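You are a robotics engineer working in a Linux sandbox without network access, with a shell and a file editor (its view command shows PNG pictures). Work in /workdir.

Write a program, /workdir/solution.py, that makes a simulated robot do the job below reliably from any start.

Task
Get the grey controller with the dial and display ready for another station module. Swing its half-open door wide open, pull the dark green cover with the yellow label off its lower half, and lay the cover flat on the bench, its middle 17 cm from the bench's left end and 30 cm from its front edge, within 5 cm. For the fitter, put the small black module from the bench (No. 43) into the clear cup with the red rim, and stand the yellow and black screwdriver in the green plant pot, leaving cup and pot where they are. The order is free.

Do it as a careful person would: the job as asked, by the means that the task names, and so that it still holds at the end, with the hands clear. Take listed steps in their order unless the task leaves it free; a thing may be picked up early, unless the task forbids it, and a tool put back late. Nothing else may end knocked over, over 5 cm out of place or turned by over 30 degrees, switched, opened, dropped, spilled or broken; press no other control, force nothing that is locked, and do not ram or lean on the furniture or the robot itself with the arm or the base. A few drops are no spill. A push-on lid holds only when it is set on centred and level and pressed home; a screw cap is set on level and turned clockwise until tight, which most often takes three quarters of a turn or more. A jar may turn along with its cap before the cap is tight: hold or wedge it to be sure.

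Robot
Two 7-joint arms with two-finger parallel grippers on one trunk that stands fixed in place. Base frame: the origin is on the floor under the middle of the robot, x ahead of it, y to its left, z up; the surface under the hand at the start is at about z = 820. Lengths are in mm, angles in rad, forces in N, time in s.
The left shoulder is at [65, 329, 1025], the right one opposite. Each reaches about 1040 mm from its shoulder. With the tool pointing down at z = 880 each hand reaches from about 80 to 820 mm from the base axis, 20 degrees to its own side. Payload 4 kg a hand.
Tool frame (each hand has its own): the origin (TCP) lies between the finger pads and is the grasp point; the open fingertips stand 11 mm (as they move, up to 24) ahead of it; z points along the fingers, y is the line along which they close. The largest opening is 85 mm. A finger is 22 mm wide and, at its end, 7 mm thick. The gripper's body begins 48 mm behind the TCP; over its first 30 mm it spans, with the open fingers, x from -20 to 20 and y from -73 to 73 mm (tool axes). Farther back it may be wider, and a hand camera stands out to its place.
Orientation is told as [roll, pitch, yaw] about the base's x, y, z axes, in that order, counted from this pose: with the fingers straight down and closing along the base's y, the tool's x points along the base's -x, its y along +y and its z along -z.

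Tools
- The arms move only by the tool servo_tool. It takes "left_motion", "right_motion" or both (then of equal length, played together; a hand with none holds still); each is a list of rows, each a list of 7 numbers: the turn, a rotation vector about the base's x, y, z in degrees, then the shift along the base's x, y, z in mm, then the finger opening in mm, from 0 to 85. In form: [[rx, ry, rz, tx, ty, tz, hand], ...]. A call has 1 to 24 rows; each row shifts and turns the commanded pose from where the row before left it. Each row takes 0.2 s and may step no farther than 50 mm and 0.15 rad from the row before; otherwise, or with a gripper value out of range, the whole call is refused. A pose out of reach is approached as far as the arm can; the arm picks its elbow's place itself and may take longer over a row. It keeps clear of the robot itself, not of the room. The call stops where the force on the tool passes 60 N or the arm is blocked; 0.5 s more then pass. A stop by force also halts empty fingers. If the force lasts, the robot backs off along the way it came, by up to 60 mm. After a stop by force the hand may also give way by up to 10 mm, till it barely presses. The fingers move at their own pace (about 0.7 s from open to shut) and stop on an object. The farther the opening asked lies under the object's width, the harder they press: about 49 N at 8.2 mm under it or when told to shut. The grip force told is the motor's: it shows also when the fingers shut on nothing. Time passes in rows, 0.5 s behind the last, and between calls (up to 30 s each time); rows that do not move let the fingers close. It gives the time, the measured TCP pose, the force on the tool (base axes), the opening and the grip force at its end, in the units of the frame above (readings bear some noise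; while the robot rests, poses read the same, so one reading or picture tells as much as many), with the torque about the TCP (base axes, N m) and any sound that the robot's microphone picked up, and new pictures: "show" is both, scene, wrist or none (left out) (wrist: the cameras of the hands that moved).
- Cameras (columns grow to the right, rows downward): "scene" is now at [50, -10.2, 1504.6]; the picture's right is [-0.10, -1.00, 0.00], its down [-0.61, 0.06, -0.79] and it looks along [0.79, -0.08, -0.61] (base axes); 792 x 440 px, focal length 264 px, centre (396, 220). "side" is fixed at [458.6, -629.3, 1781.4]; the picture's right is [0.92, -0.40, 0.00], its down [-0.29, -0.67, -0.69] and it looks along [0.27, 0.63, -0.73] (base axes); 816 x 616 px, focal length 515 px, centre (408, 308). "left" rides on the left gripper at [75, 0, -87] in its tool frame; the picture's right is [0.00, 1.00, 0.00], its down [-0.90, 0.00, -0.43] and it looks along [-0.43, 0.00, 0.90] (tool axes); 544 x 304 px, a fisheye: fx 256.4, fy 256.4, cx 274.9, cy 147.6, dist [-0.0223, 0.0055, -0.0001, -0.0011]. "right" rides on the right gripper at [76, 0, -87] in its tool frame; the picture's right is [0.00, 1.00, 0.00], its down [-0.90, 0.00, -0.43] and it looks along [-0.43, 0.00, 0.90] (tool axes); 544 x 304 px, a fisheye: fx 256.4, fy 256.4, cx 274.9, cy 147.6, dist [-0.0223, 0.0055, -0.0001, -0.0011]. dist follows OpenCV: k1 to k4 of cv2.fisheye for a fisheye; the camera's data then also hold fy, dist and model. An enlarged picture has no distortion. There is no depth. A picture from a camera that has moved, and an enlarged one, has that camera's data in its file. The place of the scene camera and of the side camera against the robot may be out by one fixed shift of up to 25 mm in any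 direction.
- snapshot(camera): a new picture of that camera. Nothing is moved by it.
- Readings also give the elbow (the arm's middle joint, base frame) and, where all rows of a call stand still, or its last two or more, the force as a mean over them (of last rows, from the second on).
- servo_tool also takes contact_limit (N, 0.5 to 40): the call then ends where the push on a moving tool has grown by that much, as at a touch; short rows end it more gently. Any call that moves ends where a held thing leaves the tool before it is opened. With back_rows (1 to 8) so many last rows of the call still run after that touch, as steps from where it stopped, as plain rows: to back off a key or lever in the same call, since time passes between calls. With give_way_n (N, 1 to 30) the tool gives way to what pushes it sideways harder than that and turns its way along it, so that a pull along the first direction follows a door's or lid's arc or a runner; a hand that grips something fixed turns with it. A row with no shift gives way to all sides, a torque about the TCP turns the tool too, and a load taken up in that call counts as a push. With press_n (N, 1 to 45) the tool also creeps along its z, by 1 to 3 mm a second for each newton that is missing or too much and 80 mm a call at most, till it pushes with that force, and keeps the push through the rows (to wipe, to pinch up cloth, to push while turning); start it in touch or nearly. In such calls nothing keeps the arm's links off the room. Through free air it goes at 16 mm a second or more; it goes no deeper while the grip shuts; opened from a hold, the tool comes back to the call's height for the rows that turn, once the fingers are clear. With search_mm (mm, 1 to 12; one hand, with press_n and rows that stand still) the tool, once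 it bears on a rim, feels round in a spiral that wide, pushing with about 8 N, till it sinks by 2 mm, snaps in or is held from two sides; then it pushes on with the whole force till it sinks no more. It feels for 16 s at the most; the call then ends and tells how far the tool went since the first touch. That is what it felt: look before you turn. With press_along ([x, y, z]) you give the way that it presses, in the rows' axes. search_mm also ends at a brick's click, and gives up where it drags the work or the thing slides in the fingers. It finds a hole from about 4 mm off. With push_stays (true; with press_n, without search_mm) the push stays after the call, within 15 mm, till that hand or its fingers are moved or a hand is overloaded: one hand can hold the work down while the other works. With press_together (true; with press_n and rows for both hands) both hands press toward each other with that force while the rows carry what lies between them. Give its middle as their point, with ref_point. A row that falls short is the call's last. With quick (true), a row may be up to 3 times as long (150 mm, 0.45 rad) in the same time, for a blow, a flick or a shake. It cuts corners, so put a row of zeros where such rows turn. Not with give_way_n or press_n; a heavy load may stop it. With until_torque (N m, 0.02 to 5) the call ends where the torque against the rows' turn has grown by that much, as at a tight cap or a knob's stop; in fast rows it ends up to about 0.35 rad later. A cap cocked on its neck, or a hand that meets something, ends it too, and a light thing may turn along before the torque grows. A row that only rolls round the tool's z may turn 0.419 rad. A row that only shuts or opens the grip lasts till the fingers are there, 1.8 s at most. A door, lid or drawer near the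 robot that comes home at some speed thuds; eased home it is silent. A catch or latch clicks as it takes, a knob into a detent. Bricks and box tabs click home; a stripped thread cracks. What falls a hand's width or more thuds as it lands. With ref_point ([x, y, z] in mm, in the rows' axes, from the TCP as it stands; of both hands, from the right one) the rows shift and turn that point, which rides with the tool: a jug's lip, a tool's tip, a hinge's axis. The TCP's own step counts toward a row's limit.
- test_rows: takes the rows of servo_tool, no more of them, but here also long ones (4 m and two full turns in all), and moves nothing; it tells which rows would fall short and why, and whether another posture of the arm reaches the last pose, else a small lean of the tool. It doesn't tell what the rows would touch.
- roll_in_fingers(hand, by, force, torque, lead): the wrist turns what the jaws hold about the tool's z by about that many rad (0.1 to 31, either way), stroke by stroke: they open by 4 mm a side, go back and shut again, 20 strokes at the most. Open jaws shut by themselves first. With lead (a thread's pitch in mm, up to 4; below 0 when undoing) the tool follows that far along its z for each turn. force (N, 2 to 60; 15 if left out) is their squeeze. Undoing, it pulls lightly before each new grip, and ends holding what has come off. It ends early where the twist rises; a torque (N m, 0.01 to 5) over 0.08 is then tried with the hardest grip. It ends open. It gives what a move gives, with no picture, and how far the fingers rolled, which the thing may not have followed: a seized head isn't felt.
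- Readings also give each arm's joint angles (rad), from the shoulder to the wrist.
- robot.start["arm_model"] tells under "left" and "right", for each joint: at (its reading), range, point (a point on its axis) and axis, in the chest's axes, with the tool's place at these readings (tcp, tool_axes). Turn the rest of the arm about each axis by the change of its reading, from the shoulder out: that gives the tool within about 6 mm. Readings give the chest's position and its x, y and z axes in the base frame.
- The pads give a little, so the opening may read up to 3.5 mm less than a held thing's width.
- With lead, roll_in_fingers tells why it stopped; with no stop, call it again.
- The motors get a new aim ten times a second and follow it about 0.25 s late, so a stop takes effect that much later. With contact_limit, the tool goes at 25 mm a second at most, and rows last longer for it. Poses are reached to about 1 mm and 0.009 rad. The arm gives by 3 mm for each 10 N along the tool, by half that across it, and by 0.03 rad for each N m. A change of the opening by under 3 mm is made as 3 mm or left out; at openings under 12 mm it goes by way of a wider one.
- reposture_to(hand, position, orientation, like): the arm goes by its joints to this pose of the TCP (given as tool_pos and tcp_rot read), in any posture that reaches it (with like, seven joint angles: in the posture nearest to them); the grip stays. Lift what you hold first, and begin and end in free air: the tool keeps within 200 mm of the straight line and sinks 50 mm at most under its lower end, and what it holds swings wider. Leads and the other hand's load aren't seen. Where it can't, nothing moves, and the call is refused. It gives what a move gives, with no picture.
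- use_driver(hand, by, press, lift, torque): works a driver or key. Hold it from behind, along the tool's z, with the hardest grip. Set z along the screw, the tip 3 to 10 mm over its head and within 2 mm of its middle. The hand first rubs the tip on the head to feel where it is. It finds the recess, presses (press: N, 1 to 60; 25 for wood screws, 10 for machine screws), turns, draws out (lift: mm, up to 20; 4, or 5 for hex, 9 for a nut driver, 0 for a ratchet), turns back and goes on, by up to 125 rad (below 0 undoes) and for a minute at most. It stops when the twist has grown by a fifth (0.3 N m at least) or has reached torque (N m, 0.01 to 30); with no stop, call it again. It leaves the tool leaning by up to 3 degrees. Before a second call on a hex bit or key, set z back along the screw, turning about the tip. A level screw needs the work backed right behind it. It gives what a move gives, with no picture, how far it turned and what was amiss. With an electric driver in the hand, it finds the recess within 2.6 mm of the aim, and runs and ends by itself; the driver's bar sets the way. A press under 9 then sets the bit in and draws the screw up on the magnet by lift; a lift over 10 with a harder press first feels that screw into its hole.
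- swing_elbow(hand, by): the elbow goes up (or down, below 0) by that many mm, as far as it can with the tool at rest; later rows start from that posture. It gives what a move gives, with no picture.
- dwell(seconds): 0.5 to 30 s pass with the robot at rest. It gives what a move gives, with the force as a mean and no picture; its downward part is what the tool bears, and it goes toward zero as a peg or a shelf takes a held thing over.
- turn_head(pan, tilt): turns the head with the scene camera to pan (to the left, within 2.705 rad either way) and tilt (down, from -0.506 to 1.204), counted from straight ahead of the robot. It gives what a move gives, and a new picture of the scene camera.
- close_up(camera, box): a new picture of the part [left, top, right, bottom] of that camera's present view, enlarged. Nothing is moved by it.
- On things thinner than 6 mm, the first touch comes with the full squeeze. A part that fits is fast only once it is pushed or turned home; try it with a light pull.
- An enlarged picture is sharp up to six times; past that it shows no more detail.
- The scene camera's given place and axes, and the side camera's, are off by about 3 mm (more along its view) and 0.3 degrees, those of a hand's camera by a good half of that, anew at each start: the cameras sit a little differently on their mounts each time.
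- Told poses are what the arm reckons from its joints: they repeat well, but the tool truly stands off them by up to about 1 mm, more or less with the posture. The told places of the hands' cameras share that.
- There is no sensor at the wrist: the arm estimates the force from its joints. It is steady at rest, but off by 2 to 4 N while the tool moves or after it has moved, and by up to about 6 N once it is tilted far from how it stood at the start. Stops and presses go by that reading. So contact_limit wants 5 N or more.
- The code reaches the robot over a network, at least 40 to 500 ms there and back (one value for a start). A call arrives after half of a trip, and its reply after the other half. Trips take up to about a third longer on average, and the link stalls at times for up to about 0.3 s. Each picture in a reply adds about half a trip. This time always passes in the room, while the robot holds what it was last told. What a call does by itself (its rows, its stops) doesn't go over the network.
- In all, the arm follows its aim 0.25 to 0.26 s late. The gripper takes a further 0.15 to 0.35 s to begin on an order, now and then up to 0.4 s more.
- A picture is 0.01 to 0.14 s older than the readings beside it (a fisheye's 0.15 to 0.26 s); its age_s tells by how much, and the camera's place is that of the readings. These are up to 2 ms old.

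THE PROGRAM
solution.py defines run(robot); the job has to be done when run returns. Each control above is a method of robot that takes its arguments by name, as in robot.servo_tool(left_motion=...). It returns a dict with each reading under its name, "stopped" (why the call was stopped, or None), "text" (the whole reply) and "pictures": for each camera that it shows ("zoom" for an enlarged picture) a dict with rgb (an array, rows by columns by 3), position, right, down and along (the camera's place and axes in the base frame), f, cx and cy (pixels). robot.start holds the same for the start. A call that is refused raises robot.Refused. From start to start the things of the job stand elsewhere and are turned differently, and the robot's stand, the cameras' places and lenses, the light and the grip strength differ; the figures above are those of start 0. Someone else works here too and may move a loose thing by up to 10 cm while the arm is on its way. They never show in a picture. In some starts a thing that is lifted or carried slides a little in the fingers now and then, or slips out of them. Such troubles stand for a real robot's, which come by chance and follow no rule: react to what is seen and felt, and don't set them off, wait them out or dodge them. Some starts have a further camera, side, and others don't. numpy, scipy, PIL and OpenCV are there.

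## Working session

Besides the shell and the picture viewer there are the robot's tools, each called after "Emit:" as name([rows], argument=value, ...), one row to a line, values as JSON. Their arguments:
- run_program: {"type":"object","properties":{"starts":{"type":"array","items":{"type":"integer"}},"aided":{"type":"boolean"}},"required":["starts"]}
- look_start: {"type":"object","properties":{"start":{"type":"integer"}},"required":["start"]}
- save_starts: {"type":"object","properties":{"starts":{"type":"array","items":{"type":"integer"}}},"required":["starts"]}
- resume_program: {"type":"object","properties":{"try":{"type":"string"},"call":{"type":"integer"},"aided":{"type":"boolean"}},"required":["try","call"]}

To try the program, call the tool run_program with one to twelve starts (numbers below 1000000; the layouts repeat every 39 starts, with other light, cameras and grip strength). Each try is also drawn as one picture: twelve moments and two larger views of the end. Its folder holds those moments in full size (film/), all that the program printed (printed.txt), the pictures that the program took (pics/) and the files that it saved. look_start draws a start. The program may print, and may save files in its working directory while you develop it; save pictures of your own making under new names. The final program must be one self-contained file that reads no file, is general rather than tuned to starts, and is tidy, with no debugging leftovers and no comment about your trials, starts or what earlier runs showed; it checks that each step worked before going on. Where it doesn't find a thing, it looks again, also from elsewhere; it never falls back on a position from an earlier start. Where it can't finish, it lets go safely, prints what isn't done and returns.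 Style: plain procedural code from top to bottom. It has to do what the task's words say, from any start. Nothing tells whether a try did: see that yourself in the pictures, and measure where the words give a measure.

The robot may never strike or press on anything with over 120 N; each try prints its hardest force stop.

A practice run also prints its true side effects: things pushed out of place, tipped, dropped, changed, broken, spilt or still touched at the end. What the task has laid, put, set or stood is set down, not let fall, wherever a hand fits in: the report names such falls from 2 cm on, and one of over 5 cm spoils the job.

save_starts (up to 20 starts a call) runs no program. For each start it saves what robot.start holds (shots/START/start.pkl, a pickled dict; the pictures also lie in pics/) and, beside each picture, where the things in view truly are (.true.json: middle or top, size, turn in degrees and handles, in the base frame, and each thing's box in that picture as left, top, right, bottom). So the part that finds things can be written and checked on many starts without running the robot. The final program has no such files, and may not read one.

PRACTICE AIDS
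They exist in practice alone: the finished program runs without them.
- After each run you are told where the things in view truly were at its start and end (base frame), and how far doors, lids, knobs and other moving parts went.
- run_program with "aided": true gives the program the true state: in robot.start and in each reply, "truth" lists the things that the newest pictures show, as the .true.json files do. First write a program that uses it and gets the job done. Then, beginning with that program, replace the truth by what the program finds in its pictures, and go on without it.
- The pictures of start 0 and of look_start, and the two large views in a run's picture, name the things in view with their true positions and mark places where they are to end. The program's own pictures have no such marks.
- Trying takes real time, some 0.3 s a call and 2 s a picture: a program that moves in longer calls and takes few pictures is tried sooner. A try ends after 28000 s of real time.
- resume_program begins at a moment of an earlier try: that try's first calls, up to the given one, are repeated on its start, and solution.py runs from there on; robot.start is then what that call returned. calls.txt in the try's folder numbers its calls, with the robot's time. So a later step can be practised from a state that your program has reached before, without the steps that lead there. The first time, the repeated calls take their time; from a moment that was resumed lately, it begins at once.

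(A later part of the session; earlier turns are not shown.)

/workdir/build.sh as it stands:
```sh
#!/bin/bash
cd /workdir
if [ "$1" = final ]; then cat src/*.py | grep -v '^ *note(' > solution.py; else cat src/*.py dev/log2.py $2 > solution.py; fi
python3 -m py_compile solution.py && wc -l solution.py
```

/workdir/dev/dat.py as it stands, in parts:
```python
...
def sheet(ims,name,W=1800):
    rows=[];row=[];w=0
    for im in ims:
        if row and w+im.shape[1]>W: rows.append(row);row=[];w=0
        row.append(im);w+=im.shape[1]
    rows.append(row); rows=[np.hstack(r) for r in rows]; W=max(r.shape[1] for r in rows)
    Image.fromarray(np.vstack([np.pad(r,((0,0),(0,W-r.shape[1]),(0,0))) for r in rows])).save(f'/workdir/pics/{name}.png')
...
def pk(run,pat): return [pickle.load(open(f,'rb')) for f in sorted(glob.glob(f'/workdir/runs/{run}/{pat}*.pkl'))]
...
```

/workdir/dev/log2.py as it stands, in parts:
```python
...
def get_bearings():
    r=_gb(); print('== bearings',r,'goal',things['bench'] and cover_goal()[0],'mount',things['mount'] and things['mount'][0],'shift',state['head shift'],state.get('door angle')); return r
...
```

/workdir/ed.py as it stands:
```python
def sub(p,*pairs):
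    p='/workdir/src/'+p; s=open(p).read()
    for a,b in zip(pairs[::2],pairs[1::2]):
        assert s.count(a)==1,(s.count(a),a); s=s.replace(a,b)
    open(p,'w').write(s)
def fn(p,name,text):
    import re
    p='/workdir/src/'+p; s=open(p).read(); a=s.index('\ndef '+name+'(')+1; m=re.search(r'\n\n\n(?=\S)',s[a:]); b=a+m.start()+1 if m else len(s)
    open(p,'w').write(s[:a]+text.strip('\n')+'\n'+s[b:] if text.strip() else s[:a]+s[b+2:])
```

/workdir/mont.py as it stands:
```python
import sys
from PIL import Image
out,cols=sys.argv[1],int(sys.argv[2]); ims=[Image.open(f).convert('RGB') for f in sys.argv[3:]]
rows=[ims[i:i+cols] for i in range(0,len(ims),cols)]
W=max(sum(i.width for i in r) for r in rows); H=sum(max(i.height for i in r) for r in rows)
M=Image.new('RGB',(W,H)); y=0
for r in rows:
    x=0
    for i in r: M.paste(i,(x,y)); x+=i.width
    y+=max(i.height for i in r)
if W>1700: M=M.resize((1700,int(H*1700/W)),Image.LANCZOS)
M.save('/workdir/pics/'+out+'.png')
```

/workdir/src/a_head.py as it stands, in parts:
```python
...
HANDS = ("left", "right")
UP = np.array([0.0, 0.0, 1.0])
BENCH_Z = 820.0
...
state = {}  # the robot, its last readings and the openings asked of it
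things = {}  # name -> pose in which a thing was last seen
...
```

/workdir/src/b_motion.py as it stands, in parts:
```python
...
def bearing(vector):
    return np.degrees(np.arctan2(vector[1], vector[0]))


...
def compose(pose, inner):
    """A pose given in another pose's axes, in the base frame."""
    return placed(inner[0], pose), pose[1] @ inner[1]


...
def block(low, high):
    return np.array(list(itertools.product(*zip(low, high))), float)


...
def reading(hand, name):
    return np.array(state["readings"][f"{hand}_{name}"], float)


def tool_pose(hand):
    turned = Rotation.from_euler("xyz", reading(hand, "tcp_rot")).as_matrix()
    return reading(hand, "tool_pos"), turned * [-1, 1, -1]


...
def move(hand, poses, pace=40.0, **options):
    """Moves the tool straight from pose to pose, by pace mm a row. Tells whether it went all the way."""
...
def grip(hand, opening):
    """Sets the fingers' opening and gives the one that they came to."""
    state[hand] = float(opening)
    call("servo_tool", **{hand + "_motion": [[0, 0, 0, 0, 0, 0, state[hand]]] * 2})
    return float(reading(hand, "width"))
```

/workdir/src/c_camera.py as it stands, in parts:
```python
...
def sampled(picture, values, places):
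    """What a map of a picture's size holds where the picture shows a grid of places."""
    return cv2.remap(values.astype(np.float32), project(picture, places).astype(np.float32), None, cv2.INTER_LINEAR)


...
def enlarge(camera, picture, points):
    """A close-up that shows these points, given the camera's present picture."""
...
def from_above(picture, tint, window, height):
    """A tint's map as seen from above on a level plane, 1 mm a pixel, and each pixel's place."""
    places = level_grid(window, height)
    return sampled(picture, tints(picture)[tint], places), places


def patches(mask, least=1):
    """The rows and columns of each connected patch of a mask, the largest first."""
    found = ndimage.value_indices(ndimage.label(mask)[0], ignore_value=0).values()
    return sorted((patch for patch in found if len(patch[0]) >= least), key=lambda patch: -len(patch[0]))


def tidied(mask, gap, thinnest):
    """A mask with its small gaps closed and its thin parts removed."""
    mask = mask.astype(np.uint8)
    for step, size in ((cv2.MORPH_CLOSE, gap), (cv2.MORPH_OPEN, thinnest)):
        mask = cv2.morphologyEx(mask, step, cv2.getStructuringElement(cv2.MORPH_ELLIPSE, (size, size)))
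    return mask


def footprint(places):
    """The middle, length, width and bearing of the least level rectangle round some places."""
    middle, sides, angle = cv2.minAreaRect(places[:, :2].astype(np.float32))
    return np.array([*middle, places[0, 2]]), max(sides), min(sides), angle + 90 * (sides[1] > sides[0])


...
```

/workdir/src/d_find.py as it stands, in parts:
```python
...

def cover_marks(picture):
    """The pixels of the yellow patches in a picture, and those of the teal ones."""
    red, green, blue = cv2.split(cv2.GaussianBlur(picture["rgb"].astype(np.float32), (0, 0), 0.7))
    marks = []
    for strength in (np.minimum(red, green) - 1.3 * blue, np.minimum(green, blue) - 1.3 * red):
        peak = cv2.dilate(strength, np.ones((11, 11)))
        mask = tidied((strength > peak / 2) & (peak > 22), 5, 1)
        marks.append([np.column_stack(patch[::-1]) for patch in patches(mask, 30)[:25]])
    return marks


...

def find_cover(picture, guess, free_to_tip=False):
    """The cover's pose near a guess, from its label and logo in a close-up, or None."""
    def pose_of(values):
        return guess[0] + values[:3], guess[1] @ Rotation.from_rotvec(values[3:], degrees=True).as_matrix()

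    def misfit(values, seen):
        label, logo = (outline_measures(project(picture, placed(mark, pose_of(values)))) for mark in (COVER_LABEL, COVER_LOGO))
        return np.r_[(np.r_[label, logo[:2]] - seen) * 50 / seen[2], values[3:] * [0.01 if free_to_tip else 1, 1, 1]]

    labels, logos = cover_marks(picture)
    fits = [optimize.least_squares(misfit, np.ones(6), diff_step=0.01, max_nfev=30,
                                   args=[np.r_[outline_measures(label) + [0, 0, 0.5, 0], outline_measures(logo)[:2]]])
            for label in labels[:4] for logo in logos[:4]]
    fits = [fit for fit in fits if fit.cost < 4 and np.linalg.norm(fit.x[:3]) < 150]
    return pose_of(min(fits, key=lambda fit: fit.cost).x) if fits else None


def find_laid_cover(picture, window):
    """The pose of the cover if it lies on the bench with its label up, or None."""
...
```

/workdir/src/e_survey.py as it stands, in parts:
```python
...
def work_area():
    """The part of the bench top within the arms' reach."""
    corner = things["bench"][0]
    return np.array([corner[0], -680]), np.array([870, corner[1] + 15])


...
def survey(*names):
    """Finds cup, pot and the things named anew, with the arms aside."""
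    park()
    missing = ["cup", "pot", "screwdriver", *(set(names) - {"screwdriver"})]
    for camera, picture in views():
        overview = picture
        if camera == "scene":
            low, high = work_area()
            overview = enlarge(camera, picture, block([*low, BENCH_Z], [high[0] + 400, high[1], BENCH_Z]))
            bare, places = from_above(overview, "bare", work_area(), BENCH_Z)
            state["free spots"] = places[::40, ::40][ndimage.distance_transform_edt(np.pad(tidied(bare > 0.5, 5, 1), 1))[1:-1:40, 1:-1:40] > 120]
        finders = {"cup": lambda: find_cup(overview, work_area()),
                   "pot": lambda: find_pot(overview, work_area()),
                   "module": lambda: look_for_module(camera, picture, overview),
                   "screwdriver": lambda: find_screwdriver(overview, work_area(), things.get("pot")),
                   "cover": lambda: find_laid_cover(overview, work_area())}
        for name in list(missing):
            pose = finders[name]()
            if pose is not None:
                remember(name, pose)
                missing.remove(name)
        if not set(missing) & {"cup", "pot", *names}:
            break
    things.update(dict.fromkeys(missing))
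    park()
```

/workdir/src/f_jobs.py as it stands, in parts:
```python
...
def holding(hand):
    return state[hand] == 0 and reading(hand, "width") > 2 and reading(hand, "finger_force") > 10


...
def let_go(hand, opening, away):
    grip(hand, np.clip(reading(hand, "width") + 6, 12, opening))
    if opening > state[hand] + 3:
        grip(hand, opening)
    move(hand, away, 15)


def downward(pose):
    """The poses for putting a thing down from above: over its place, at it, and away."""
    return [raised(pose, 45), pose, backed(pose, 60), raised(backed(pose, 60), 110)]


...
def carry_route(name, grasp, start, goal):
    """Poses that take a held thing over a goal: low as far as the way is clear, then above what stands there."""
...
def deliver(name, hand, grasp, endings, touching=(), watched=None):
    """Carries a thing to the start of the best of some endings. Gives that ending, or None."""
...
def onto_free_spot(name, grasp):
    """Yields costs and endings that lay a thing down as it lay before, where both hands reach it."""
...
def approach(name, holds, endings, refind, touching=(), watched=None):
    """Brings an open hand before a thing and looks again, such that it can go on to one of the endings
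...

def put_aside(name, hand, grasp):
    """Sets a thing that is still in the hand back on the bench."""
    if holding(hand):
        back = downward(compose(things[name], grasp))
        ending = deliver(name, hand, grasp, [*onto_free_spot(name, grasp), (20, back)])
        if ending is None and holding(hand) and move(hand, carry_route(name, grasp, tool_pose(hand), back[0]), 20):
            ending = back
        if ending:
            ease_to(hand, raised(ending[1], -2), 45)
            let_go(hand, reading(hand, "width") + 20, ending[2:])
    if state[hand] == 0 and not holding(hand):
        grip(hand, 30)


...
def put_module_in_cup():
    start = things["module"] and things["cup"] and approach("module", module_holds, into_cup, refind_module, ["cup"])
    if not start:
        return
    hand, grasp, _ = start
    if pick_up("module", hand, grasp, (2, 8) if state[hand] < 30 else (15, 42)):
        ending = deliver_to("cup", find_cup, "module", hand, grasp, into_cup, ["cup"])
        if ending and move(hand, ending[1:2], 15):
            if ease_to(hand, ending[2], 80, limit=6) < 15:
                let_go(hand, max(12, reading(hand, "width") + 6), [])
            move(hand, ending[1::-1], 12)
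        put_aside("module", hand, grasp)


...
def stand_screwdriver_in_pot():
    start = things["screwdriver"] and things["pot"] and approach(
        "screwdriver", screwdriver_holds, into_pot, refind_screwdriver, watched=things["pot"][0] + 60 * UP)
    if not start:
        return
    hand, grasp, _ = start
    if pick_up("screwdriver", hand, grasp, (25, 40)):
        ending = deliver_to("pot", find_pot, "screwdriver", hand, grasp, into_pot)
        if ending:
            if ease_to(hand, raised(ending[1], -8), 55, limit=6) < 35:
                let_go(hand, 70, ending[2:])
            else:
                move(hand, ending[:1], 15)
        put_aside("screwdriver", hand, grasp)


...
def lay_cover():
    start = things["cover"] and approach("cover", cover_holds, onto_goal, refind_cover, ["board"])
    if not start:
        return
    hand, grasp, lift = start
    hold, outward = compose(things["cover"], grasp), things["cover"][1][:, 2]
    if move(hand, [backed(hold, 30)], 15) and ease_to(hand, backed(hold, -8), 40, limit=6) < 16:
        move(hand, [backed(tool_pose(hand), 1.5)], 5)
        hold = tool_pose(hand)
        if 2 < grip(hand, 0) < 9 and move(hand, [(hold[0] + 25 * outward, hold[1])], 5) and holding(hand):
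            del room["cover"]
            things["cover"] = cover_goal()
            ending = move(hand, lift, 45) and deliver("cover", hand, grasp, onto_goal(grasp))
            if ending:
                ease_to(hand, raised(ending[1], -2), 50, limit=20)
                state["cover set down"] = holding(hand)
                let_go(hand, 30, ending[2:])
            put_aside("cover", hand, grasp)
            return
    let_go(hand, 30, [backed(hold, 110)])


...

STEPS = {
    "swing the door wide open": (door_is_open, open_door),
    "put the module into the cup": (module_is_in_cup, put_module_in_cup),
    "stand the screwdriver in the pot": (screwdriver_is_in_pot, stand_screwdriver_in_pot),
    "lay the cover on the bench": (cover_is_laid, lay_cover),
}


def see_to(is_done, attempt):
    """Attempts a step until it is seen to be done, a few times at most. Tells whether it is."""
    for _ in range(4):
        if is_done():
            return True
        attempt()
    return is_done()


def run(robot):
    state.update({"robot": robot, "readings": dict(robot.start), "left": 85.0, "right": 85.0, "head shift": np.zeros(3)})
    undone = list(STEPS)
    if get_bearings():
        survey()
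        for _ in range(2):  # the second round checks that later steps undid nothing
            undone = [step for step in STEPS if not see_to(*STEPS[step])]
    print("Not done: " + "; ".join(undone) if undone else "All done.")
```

```bash
cd /workdir; cat dev/drop.py; cat dev/log2.py; ls runs | tail -8; cat dev/dat.py
```

```text
# ---- dev: deliberate drop of the cover, to practise the recovery
_move=move
STEPS={k:v for k,v in STEPS.items() if 'door' in k or 'cover' in k}
def move(hand,poses,pace=40.0,**o):
    if pace==45 and not state.get('dropped'):
        state['dropped']=1; rg=np.random.default_rng(int(state['robot'].start['pictures']['scene']['rgb'].sum())); s=rg.uniform(0,.4)
        a,b=poses; tw=Rotation.from_matrix(b[1]@a[1].T).as_rotvec()
        _move(hand,[a,(a[0]+s*(b[0]-a[0]),Rotation.from_rotvec(s*tw).as_matrix()@a[1])],45); print('DROP',s); grip(hand,20); face(np.array([650,0,820.])); grip(hand,0); return False
    return _move(hand,poses,pace,**o)


# ---- dev logging
import time as _time
np.set_printoptions(precision=2,suppress=True,linewidth=200,legacy='1.25')
_call=call; _T={}; _N={'cup':'catch cup','pot':'plastic plant pot','module':'station module','screwdriver':'flat screwdriver','cover':'terminal cover'}
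def call(name,**a):
    try: r=_call(name,**a)
    except Exception as e:
        state['n']=state.get('n',0)+1; print('  !!',name,e); raise
    state['n']=state.get('n',0)+1
    for t in r.get('truth') or []:
        if t['name'] in _N.values() and t['centre'][1]>-440 and not (t['name']=='station module' and t['centre'][2]>1200) or t['name'] in('plastic plant pot','flat screwdriver','controller door'):
            o=_T.get(t['name']); _T[t['name']]=t
            if o is None or np.abs(np.subtract(o['centre'],t['centre'])).max()>2: print('  T',t['name'],t['centre'],t.get('yaw'),t.get('tilt'),t.get('now',''))
    h=a.get('hand') or ('left' if 'left_motion' in a else 'right' if 'right_motion' in a else None)
    if h: print(f"  [{state['n']}] {r['time_s']} {name[:5]} {h[0]} p{r[h+'_tool_pos']} w{r[h+'_width']} g{r[h+'_finger_force']} F{r[h+'_ft_force']}",('dq %.2f'%np.abs(np.array(a['like'])-r[h+'_joint angles']).max()) if 'like' in a else '',r['stopped'] or '',[l for l in r['text'].split('\n') if not l.startswith(('left_','right_','chest','head','time','left joints','right joints','stopped'))] or '')
    if h and holding(h):
        for k in ('module','screwdriver','cover'):
            t=_T.get(_N[k])
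            if t and k not in room and np.linalg.norm(tool_pose(h)[0]-t['centre'])<90: print('  INHAND',k,((t['centre']-tool_pose(h)[0])@tool_pose(h)[1]).round())
    if not h: print(f"  [{state['n']}] {name} {a.get('camera','')}")
    return r
def note(*a): print('  .',*a)
_remember=remember
def remember(name,pose):
    _remember(name,pose); t=_T.get(_N[name]); c=placed({'cup':[0,0,47.5],'pot':[0,0,60],'module':[0,0,0],'screwdriver':[0,0,59],'cover':[0,0,6]}[name],pose)
    print('  SEEN',name,c.round(1),'' if t is None else f"ERR {(c-t['centre']).round(1)}")
def _wrap(f):
    def g():
        print('==',f.__name__); r=f(); print('==',f.__name__,'->',r,round(_time.process_time())); return r
    return g
STEPS={k:tuple(map(_wrap,v)) for k,v in STEPS.items()}
_gb=get_bearings
def get_bearings():
    r=_gb(); print('== bearings',r,'goal',things['bench'] and cover_goal()[0],'mount',things['mount'] and things['mount'][0],'shift',state['head shift'],state.get('door angle')); return r
_run=run
def run(robot):
    try: _run(robot)
    except Exception: import traceback; print(traceback.format_exc())
    print(" "*3000)
import pickle as _pk
def _dump(f):
    def g(p,*a,**k):
        r=f(p,*a,**k); state['dn']=state.get('dn',0)+1
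        _pk.dump(dict(p={x:v for x,v in p.items() if x!='tints'},a=a,k=k,r=r,T=dict(_T),things=dict(things)),open(f"{f.__name__}_{state['n']:03}_{state['dn']:03}.pkl",'wb')); return r
    return g
for _n in 'find_bench find_cover find_laid_cover find_door find_cup find_pot find_screwdriver guess_modules find_module'.split(): globals()[_n]=_dump(globals()[_n])
014_start30
014_start32
014_start33
014_start35
015_start29
015_start30
015_start32
015_start35
import pickle,sys,numpy as np
from PIL import Image
sys.path.insert(0,'/workdir')
import glob
for f in sorted(glob.glob('/workdir/src/*.py')): exec(compile(open(f).read(),f,'exec'))
np.set_printoptions(precision=1,suppress=True,linewidth=200)
D={s:pickle.load(open(f'/workdir/runs/008_start{s}/data.pkl','rb')) for s in (9,18,31)}
def onplane(p,uv,P,n):
    d=sight_line(p,uv); return p['position']+d*((P-p['position'])@n)/(d@n)
VERB=[1]
def note(*a):
    if VERB[0]: print('      .',*a)
def tview(p,h=400):
    t=tints(p); o=np.zeros(p['rgb'].shape,'f4')
    o+=t['warm'][...,None]*[90,70,50]; o+=t['dark'][...,None]*[0,0,255]; o+=t['green'][...,None]*[0,200,0]; o+=t['yellow'][...,None]*[200,200,0]; o+=t['red'][...,None]*[200,0,0]
    im=np.hstack([p['rgb'],o.clip(0,255).astype('u1')]); return cv2.resize(im,(im.shape[1]*h//im.shape[0],h),interpolation=cv2.INTER_AREA)
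def sheet(ims,name,W=1800):
    rows=[];row=[];w=0
    for im in ims:
        if row and w+im.shape[1]>W: rows.append(row);row=[];w=0
        row.append(im);w+=im.shape[1]
    rows.append(row); rows=[np.hstack(r) for r in rows]; W=max(r.shape[1] for r in rows)
    Image.fromarray(np.vstack([np.pad(r,((0,0),(0,W-r.shape[1]),(0,0))) for r in rows])).save(f'/workdir/pics/{name}.png')
def overlay(p,pose,parts,h=300,m=15):
    pts=[project(p,placed(x,pose)) for x in parts]; al=np.vstack(pts); lo=al.min(0)-m; hi=al.max(0)+m; k=h/(hi-lo)[1]
    if k*(hi-lo)[0]>700: k=700/(hi-lo)[0]
    im=cv2.warpAffine(p['rgb'],np.array([[k,0,-k*lo[0]],[0,k,-k*lo[1]]]),(int(k*(hi-lo)[0]),h),flags=cv2.INTER_CUBIC)
    for q in pts: cv2.polylines(im,[(cv2.convexHull(((q-lo)*k).astype('f4'))*16).astype('i4')],True,(255,0,0),1,cv2.LINE_AA,4)
    return im
import json,os
def pics(run):
    o={}
    for f in sorted(glob.glob(f'/workdir/runs/{run}/pics/*.png')):
        j=f[:-4]+'.json'; p=json.load(open(j)) if os.path.exists(j) else {}
        p={k:np.array(v) if isinstance(v,list) else v for k,v in p.items()}; p['rgb']=np.array(Image.open(f).convert('RGB')); o[os.path.basename(f)[:-4]]=p
    return o
def thumbs(run,a=0,b=999,h=170,name='v1'):
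    ims=[]
    for k,p in pics(run).items():
        if a<=int(k[:3])<=b:
            im=cv2.resize(p['rgb'],(p['rgb'].shape[1]*h//p['rgb'].shape[0],h),interpolation=cv2.INTER_AREA); cv2.putText(im,k,(3,14),0,.5,(255,0,0),1); ims.append(im)
    sheet(ims,name,1600)
def pk(run,pat): return [pickle.load(open(f,'rb')) for f in sorted(glob.glob(f'/workdir/runs/{run}/{pat}*.pkl'))]
DP=[DRIVER_GRIP,DRIVER_CAP,DRIVER_NECK,DRIVER_SHAFT]
def true_sd(t):
    d=heading(t['yaw'])*np.cos(np.radians(t['tilt']))-UP*np.sin(np.radians(t['tilt'])) if t.get('tilt') else heading(t['yaw'])
    return np.array(t['centre'])-59*d, axes_from(d,UP)
```

```bash
cd /workdir && ./build.sh final && ls runs/015_start29 | head -20; ls runs/015_start29/film; cat ev.py; cat dev/smoke.py; cat dev/plan.py
```

```text
1299 solution.py
calls.txt
film
film.png
find_bench_007_001.pkl
find_bench_020_005.pkl
find_cover_010_002.pkl
find_cover_016_003.pkl
find_cover_035_010.pkl
find_cover_043_014.pkl
find_cover_057_015.pkl
find_cover_086_025.pkl
find_cover_115_035.pkl
find_cover_144_045.pkl
find_cover_173_055.pkl
find_cover_202_065.pkl
find_cover_231_075.pkl
find_cover_260_085.pkl
find_cover_289_095.pkl
find_cup_022_006.pkl
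find_cup_037_011.pkl
00_0s.png
01_47s.png
02_89s.png
03_134s.png
04_210s.png
05_303s.png
06_433s.png
07_489s.png
08_573s.png
09_660s.png
10_747s.png
11_824s.png
import sys,re,glob
for d in sorted(sum([glob.glob(f'/workdir/runs/{a}') for a in sys.argv[1:]],[])):
    L=open(d+'/printed.txt').read().split('\n'); seq=[]; ev=[]; n=0; err={}
    for l in L:
        m=re.match(r'  \[(\d+)\]',l)
        if m: n=int(m[1])
        m=re.match(r'== (open_door|put_mod|stand_s|lay_c)\w*$',l)
        if m: seq.append({'o':'D','p':'M','s':'S','l':'C'}[m[1][0]]+str(n))
        if 'held thing' in l or 'thud' in l: ev.append(f"{n}:{'left' if 'held' in l else ''}{'thud' if 'thud' in l else ''}")
        elif 'stopped' in l and 'as much as' not in l: ev.append(f'{n}:'+l[l.index('stopped'):][:90])
        if '!!' in l: ev.append(f'{n}:refused')
        if re.search(r'choose \d+ None',l): ev.append(f'{n}:noplan')
        m=re.search(r'dq (\S+)',l)
        if m and float(m[1])>.3: ev.append(f'{n}:dq{m[1]}')
        m=re.search(r' F\[(.*?)\]',l)
        if m and max(abs(float(x)) for x in m[1].split(','))>22: ev.append(f'{n}:F{m[1]}')
        m=re.search(r'SEEN (\w+).*ERR \[(.*)\]',l)
        if m: err[m[1][:3]]=max(err.get(m[1][:3],0),round(max(abs(float(x)) for x in m[2].split())))
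    end=[l for l in L if l.startswith(('All done','Not done','Traceback')) or 'Error' in l]
    print(d.split('/')[-1],' '.join(seq),f'n={n}',end,' '.join(f'{k}{v}' for k,v in err.items()),'|',' '.join(ev))
from dat import *
VERB[0]=0
for n in 'find_bench find_cover find_laid_cover find_door find_cup find_pot find_screwdriver guess_modules find_module'.split():
    d=pickle.load(open(sorted(glob.glob(f'/workdir/runs/013_start23/{n}_*.pkl'))[0],'rb')); assert globals()[n](d['p'],*d['a']) is not None,n
print('smoke ok')
import sys,glob,time,pickle,numpy as np
sys.path.insert(0,'/workdir')
for f in sorted(glob.glob('/workdir/src/*.py')): exec(compile(open(f).read(),f,'exec'))
from summ import truth
np.set_printoptions(precision=1,suppress=True,linewidth=200)
LAST=[None]
def note(*a): LAST[0]=a
class Fake:
    class Refused(Exception): pass
    def __init__(s,n): s.start=pickle.load(open(f'/workdir/shots/{n}/start.pkl','rb')); s.r=dict(s.start); s.n=0; s.z=[]
    def reposture_to(s,hand,position,orientation,like):
        s.n+=1; s.z.append(position[2] if position else 0); s.r.update({hand+'_joint angles':like,hand+'_tool_pos':position,hand+'_tcp_rot':orientation}); return s.r
def move(hand,poses,*a,**k):
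    R=state['robot']; q=rehearse(hand,reading(hand,'joint angles')[None],[poses])[1][0]; R.r[hand+'_joint angles']=q; state['readings'].update(R.r); R.n+=10; return True
def setup(n,jit=0):
    R=Fake(n); T=truth(n); rg=np.random.default_rng(n+jit)
    state.clear(); room.clear(); things.clear()
    state.update({"robot": R, "readings": dict(R.start), "left": 85.0, "right": 85.0, "head shift": np.zeros(3)})
    piv=np.array(T['controller door']['pivot']); G=np.array([piv[0]-386,piv[1]-40,820.])
    room["trunk"] = solid([0, 0, 800], [0, 0, 800], radius=130)
    room["stand"] = solid([0, 0, 450], [140, 420, 450])
    room["bench"] = solid([900, 0, 480], [750, 2000, 480])
    room["board"] = solid([1060, 0, 1000], [500, 2000, 1000])
    ok=all([take_posture(h,PARKED) for h in HANDS])
    things['bench']=(G+[-300,170,0],np.eye(3)); things['mount']=(G+[390,-150,403.5],axes_from(-heading(0),heading(-90)))
    remember_fixtures(80)
    def J(): return heading(rg.uniform(0,360))*100*bool(jit)
    c=lambda k:np.array(T[k]['centre'])+J()
    remember('cup',(c('catch cup')*[1,1,0]+820*UP,np.eye(3))); remember('pot',(c('plastic plant pot')*[1,1,0]+820*UP,np.eye(3)))
    remember('module',(c('station module'),turn(UP,T['station module']['yaw']+90+bool(jit)*rg.uniform(-30,30))@turn([0,1,0],-10)))
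    y=T['flat screwdriver']['yaw']; p=c('flat screwdriver')-59*heading(y); p[0]=max(p[0],G[0]-280); p[1]=min(p[1],G[1]+150); remember('screwdriver',(p,axes_from(heading(y),UP)))
    state['free spots']=np.array([[430,0,820.]])
    return ok,G
TT=[time.time()]
def tr(label,options,touching):
    t=TT[0]; c=choose(options,touching,watched=things['pot'][0]+60*UP if label=='sd' else None); TT[0]=time.time(); R=state['robot']; R.n=0; R.z=[]
    if c is None: return f'{label} NONE {time.time()-t:.0f}s'
    b=LAST[0][2]; dt=time.time()-t; a=take_posture(c[1],c[2]); k=R.n; w=LAST[0]; a2=take_posture(c[1],PARKED)
    if not a2: R.reposture_to(c[1],0,0,PARKED); state['readings'].update(R.r)
    return f"{label} {b[0][0]} {b[1]:.0f}/{b[2]:.0f} n{k} w{w[1]}/{w[2]}"+('' if a and a2 else ' NOWAY')
def opts(name,holds,ends):
    pose=things[name]
    return [(cost + more, [backed(hold, 110), hold, *lift, *carry_route(name,relative(pose,hold),lift[-1],ending[0]), *ending], opening, lift) for cost, hold, opening, lift in holds(pose) for more, ending in ends(relative(pose, hold))]
if __name__=='__main__':
  jit=int(sys.argv[1])
  for n in eval(sys.argv[2]):
    try: ok,G=setup(n,jit)
    except KeyError as e: print(n,'no truth',e); continue
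    remember_fixtures(80,50); room["unseen"] = solid(on_bench(400, 800), [400, 800, 130], bench_yaw())
    lk=tr('look',[(abs(way - 30) / 10, [backed((placed([-40, 0, 0], things['mount']) + 40 * UP, leaning(way, 100)), 225)]) for way in (10, 20, 30,40,50)],[]); del room['unseen']; remember_fixtures(80)
    o=[lk,tr('door',door_sweeps(63),['door'])]; remember_fixtures(160)
    o.append(tr('mod',opts('module',module_holds,into_cup),['module','cup'])); del room['module']
    o.append(tr('sd',opts('screwdriver',screwdriver_holds,into_pot),['screwdriver'])); del room['screwdriver']
    remember('cover',things['mount']); o.append(tr('cov',opts('cover',cover_holds,onto_goal),['cover','board']))
    print(n,'' if ok else 'NOPARK',G[:2],' | '.join(o),flush=True)
```

```bash
cd /workdir && python3 mont.py v1 3 runs/015_start29/film/11*.png runs/015_start32/film/11*.png runs/015_start35/film/11*.png
```

```text
(no output)
```

View /workdir/pics/v1.png

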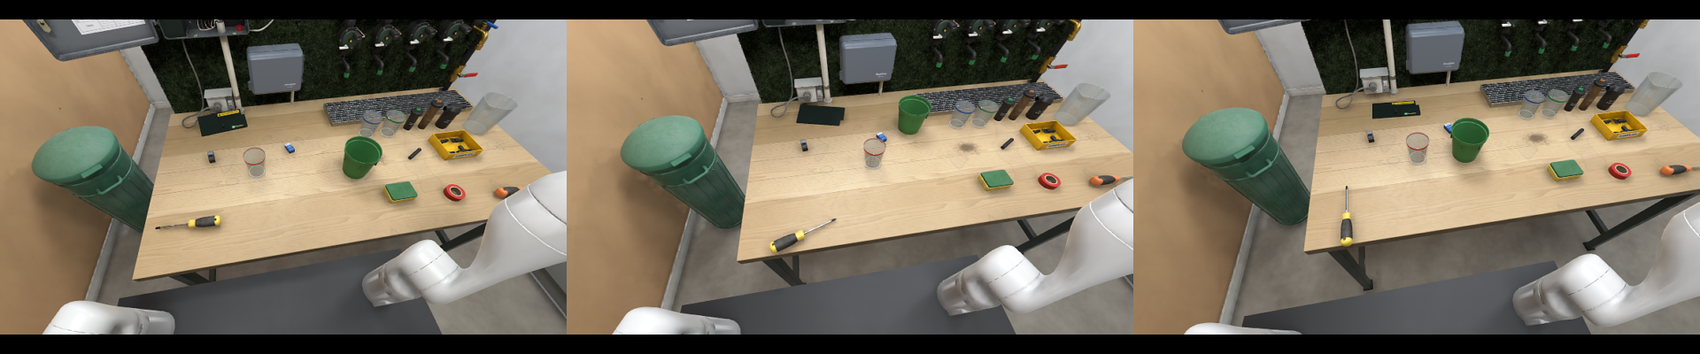

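```bash
cd /workdir/dev && cat > t5.py <<'E'
from dat import *
ims=[]
for run in ('015_start29','015_start32','015_start35','015_start30'):
    d=pk(run,'find_laid_cover')[0]; things.update(d['things']); lo,hi=work_area(); hi=np.array([lo[0]+720,hi[1]])
    r=find_laid_cover(d['p'],(lo,hi)); t=d['T'].get('terminal cover')
    print(run,lo,r and (r[0],bearing(r[1][:,0])),t['centre'],t.get('yaw'),t.get('tilt'))
    dark,pl=from_above(d['p'],'dark',(lo,hi),823); y=from_above(d['p'],'yellow',(lo,hi),823)[0]
    for patch in patches(tidied(dark > 0.5, 23, 61), 5000): print('   ',len(patch[0]),footprint(pl[patch]))
    im=sampled(d['p'],d['p']['rgb'],pl).clip(0,255).astype('u1')[::-1,::-1][:330,:500]
    m=np.dstack([dark*255,y*255,tidied(dark > 0.5, 23, 61)*255]).astype('u1')[::-1,::-1][:330,:500]
    ims.append(np.vstack([im,m]))
sheet(ims,'v1',2100)
E
OMP_NUM_THREADS=1 python3 -W ignore t5.py
```

```text
015_start29 [ 194. -680.] None [818.0, 129.0, 845.0] -81.0 18
    41403 (array([ 834.5, -530.5,  823. ]), 299.0, 157.0, 90.0)
    27564 (array([838.5, 138.5, 823. ]), 237.0, 149.0, 90.0)
015_start32 [ 243. -680.] None [847.0, -9.0, 826.0] -105.0 168
    28718 (array([875.2, -11.4, 823. ]), 225.84243774414062, 154.27450561523438, 74.74488067626953)
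    19331 (array([ 873.5, -609.5,  823. ]), 148.99996948242188, 140.99996948242188, 180.0)
015_start35 [ 292. -680.] (array([887. , -48.3, 823. ]), np.float64(-92.62905922696466)) [882.0, -46.0, 829.0] -93.0 0
    29443 (array([ 932., -584.,  823.]), 191.99996948242188, 157.99996948242188, 90.0)
    18746 (array([883. , -48.5, 823. ]), 211.40000915527344, 106.729248046875, 86.42366790771484)
015_start30 [ 189. -680.] (array([711.9,  53.6, 823. ]), np.float64(-125.90419110675813)) [718.0, 51.0, 829.0] -126.0 0
    34045 (array([ 813.5, -552.5,  823. ]), 254.99996948242188, 154.99996948242188, 90.0)
    18114 (array([709.1,  53. , 823. ]), 210.0953826904297, 104.18753051757812, 53.746158599853516)
```

View /workdir/pics/v1.png

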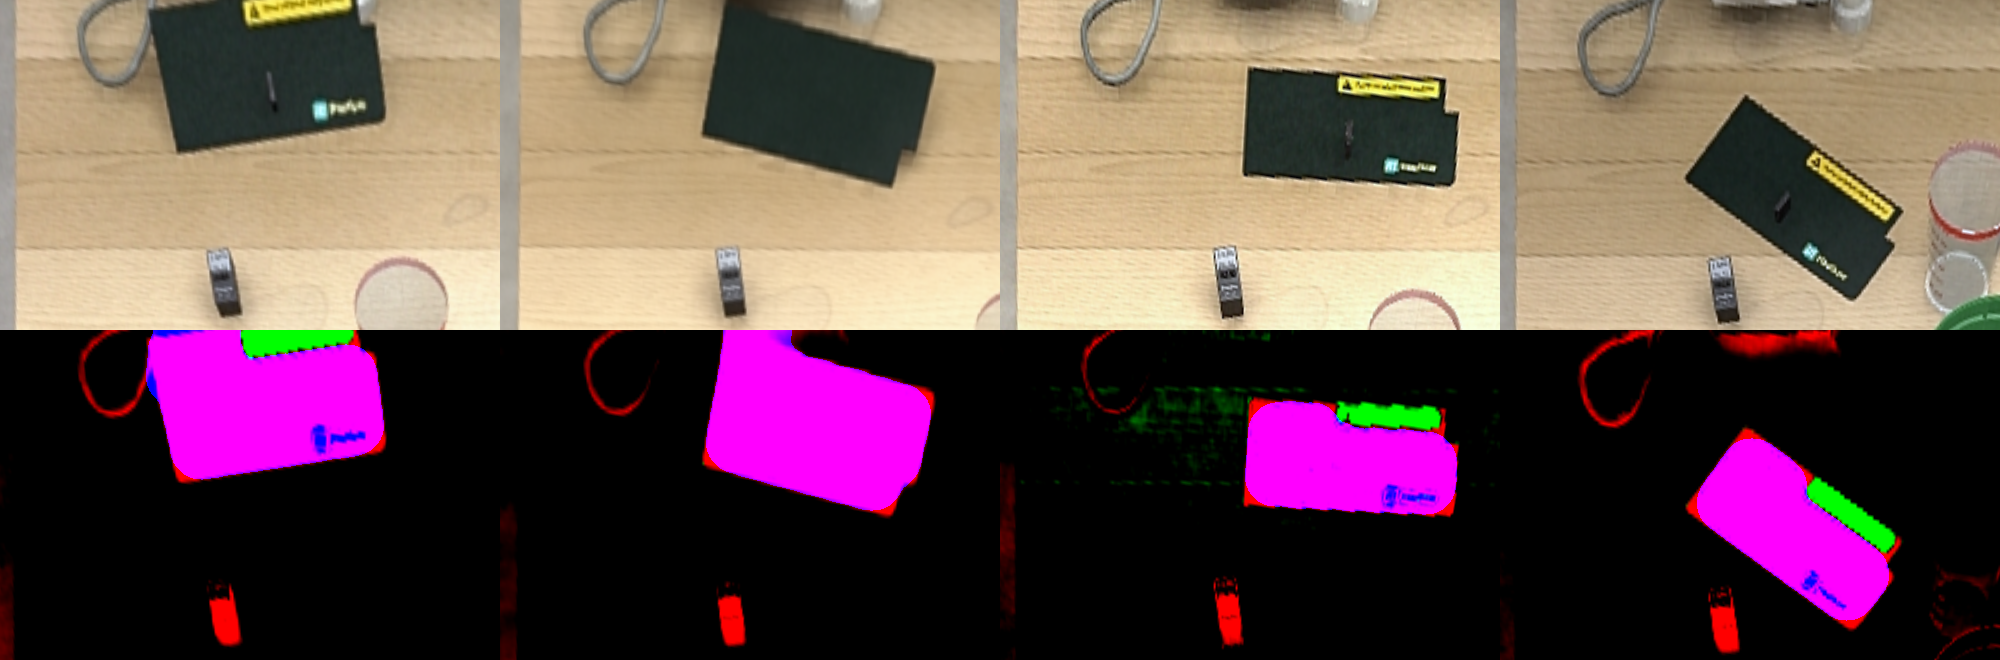

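```bash
cd /workdir && cat ed.py && grep -n "free_to_tip" src/*.py && cat > /tmp/e1.py <<'E'
from ed import *
sub('d_find','def find_cover(picture, guess, free_to_tip=False):','def find_cover(picture, guess):',
 'values[3:] * [0.01 if free_to_tip else 1, 1, 1]]','values[3:]]')
fn('e_survey','work_area','''def work_area(farthest=870):
    """The window on the bench top that the arms reach, up to some distance ahead."""
    corner = things["bench"][0]
    return np.array([corner[0], -680]), np.array([farthest, corner[1] + 15])
''')
sub('e_survey','''            low, high = work_area()
            overview = enlarge(camera, picture, block([*low, BENCH_Z], [high[0] + 400, high[1], BENCH_Z]))
            bare, places = from_above(overview, "bare", work_area(), BENCH_Z)
            state["free spots"] = places[::40, ::40][ndimage.distance_transform_edt(np.pad(tidied(bare > 0.5, 5, 1), 1))[1:-1:40, 1:-1:40] > 120]
''','''            low, high = work_area(1270)  # far enough to show tall things whole
            overview = enlarge(camera, picture, block([*low, BENCH_Z], [*high, BENCH_Z]))
            state["free spots"] = find_free_spots(overview, work_area())
''','find_laid_cover(overview, work_area())','find_laid_cover(overview, work_area(things["mount"][0][0] + 30))')
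sub('d_find','def cover_marks(picture):','''def find_free_spots(picture, window):
    """Places on the bench with a hand's length of bare wood all round."""
    bare, places = from_above(picture, "bare", window, BENCH_Z)
    margin = ndimage.distance_transform_edt(np.pad(tidied(bare > 0.5, 5, 1), 1))[1:-1, 1:-1]
    return places[::40, ::40][margin[::40, ::40] > 120]


def cover_marks(picture):''')
fn('f_jobs','put_aside','''def set_down(hand):
    """Lowers whatever a shut hand holds until it touches, and opens the hand."""
    place, axes = tool_pose(hand)
    if holding(hand):
        move(hand, [(np.array([*place[:2], BENCH_Z]), axes)], 4, contact_limit=8)
        let_go(hand, reading(hand, "width") + 20, downward(tool_pose(hand))[2:])
    elif state[hand] == 0:
        grip(hand, 30)


def put_aside(name, hand, grasp):
    """Sets a thing that is still in the hand on a free spot, or else back where it was."""
    back = downward(compose(things[name], grasp))
    if holding(hand) and not deliver(name, hand, grasp, [*onto_free_spot(name, grasp), (20, back)]) and holding(hand):
        move(hand, carry_route(name, grasp, tool_pose(hand), back[0]) + back[:1], 20)
    set_down(hand)
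''')
sub('f_jobs','start = things["module"] and things["cup"] and approach(','start = approach(',
'''start = things["screwdriver"] and things["pot"] and approach(
        "screwdriver", screwdriver_holds, into_pot, refind_screwdriver, watched=things["pot"][0] + 60 * UP)''',
'''start = approach("screwdriver", screwdriver_holds, into_pot, refind_screwdriver, watched=things["pot"][0] + 60 * UP)''',
'start = things["cover"] and approach(','start = approach(')
s=open('src/f_jobs.py').read(); s=s[:s.index('STEPS = {')]+'''STEPS = {
    "swing the door wide open": (door_is_open, open_door),
    "put the module into the cup": (module_is_in_cup, put_module_in_cup, "module", "cup"),
    "stand the screwdriver in the pot": (screwdriver_is_in_pot, stand_screwdriver_in_pot, "screwdriver", "pot"),
    "lay the cover on the bench": (cover_is_laid, lay_cover, "cover"),
}


def see_to(is_done, attempt, *needed):
    """Attempts a step until it is seen to be done, while the things needed can be found. Tells whether it is."""
    for _ in range(4):
        if is_done():
            return True
        if not all(things[name] for name in needed):
            return False
        attempt()
    return is_done()


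def run(robot):
    state.update({"robot": robot, "readings": dict(robot.start), "head shift": np.zeros(3)}, left=85.0, right=85.0)
    done = dict.fromkeys(STEPS, False)
    try:
        if get_bearings():
            survey()
            for step in 2 * list(STEPS):  # the second round checks that later steps undid nothing
                done[step] = see_to(*STEPS[step])
    except robot.Refused as refusal:
        print("The robot refused a call:", refusal)
        for hand in HANDS:
            set_down(hand)
    undone = [step for step in STEPS if not done[step]]
    print("Not done: " + "; ".join(undone) if undone else "All done.")
'''
open('src/f_jobs.py','w').write(s)
E
python3 /tmp/e1.py 2>&1 || PYTHONPATH=/workdir python3 /tmp/e1.py; ./build.sh final; awk 'length>120{print FILENAME":"FNR": "$0}' src/*.py
```

```text
def sub(p,*pairs):
    p='/workdir/src/'+p; s=open(p).read()
    for a,b in zip(pairs[::2],pairs[1::2]):
        assert s.count(a)==1,(s.count(a),a); s=s.replace(a,b)
    open(p,'w').write(s)
def fn(p,name,text):
    import re
    p='/workdir/src/'+p; s=open(p).read(); a=s.index('\ndef '+name+'(')+1; m=re.search(r'\n\n\n(?=\S)',s[a:]); b=a+m.start()+1 if m else len(s)
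    open(p,'w').write(s[:a]+text.strip('\n')+'\n'+s[b:] if text.strip() else s[:a]+s[b+2:])
src/d_find.py:81:def find_cover(picture, guess, free_to_tip=False):
src/d_find.py:88:        return np.r_[(np.r_[label, logo[:2]] - seen) * 50 / seen[2], values[3:] * [0.01 if free_to_tip else 1, 1, 1]]
Traceback (most recent call last):
  File "/tmp/e1.py", line 2, in <module>
    sub('d_find','def find_cover(picture, guess, free_to_tip=False):','def find_cover(picture, guess):',
    ~~~^^^^^^^^^^^^^^^^^^^^^^^^^^^^^^^^^^^^^^^^^^^^^^^^^^^^^^^^^^^^^^^^^^^^^^^^^^^^^^^^^^^^^^^^^^^^^^^^^
  File "/workdir/ed.py", line 2, in sub
    p='/workdir/src/'+p; s=open(p).read()
                           ~~~~^^^
FileNotFoundError: [Errno 2] No such file or directory: '/workdir/src/d_find'
1299 solution.py
src/b_motion.py:262:         trouble = (np.maximum(60 - gaps, 0) / 12) ** 2 + (np.maximum(1030 - places[..., 2], 0) / 40) ** 2 + 3 * ~settled(ways)
src/d_find.py:61:     column, row, wide, skew = np.array([moments[key] for key in ("m10", "m01", "mu20", "mu11")]) / (moments["m00"] + 1e-6)
src/d_find.py:87:         label, logo = (outline_measures(project(picture, placed(mark, pose_of(values)))) for mark in (COVER_LABEL, COVER_LOGO))
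src/d_find.py:217:         guesses = [[*(guess[:2] + shift), yaw] for yaw in range(0, 360, 20) for shift in itertools.product((-6, 0, 6), repeat=2)]
src/d_find.py:218:         fits.append(fit_outline(picture, parts, lambda v: (np.array([*v[:2], BENCH_Z + height]), turn(UP, v[2]) @ tipped),
src/e_survey.py:96:         there = reach((abs(way - 30) / 10, [backed((placed([-40, 0, 0], mount) + 40 * UP, leaning(bench_yaw() + way, 100)), distance)])
src/e_survey.py:168:             state["free spots"] = places[::40, ::40][ndimage.distance_transform_edt(np.pad(tidied(bare > 0.5, 5, 1), 1))[1:-1:40, 1:-1:40] > 120]
src/f_jobs.py:174:         yield (abs(tilt - 90) + last - first + 30) / 10 + (90 - roll) / 15, [backed(sweep[0], 110), *sweep, backed(sweep[-1], 100)]
src/f_jobs.py:310:             yield (230 - height) / 5, hold, 30, [backed(hold, 50), raised(compose(cover_goal(), relative(pose, hold)), height)]
src/f_jobs.py:322:         gap = min((distances.min() for _, distances in neighbours("cover", placed(SHAPES["cover"], laid))), default=np.inf)
src/f_jobs.py:376:     state.update({"robot": robot, "readings": dict(robot.start), "left": 85.0, "right": 85.0, "head shift": np.zeros(3)})Traceback (most recent call last):
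  File "/tmp/e1.py", line 2, in <module>
    sub('d_find','def find_cover(picture, guess, free_to_tip=False):','def find_cover(picture, guess):',
    ~~~^^^^^^^^^^^^^^^^^^^^^^^^^^^^^^^^^^^^^^^^^^^^^^^^^^^^^^^^^^^^^^^^^^^^^^^^^^^^^^^^^^^^^^^^^^^^^^^^^
     'values[3:] * [0.01 if free_to_tip else 1, 1, 1]]','values[3:]]')
     ^^^^^^^^^^^^^^^^^^^^^^^^^^^^^^^^^^^^^^^^^^^^^^^^^^^^^^^^^^^^^^^^^
  File "/workdir/ed.py", line 2, in sub
    p='/workdir/src/'+p; s=open(p).read()
                           ~~~~^^^
FileNotFoundError: [Errno 2] No such file or directory: '/workdir/src/d_find'
```

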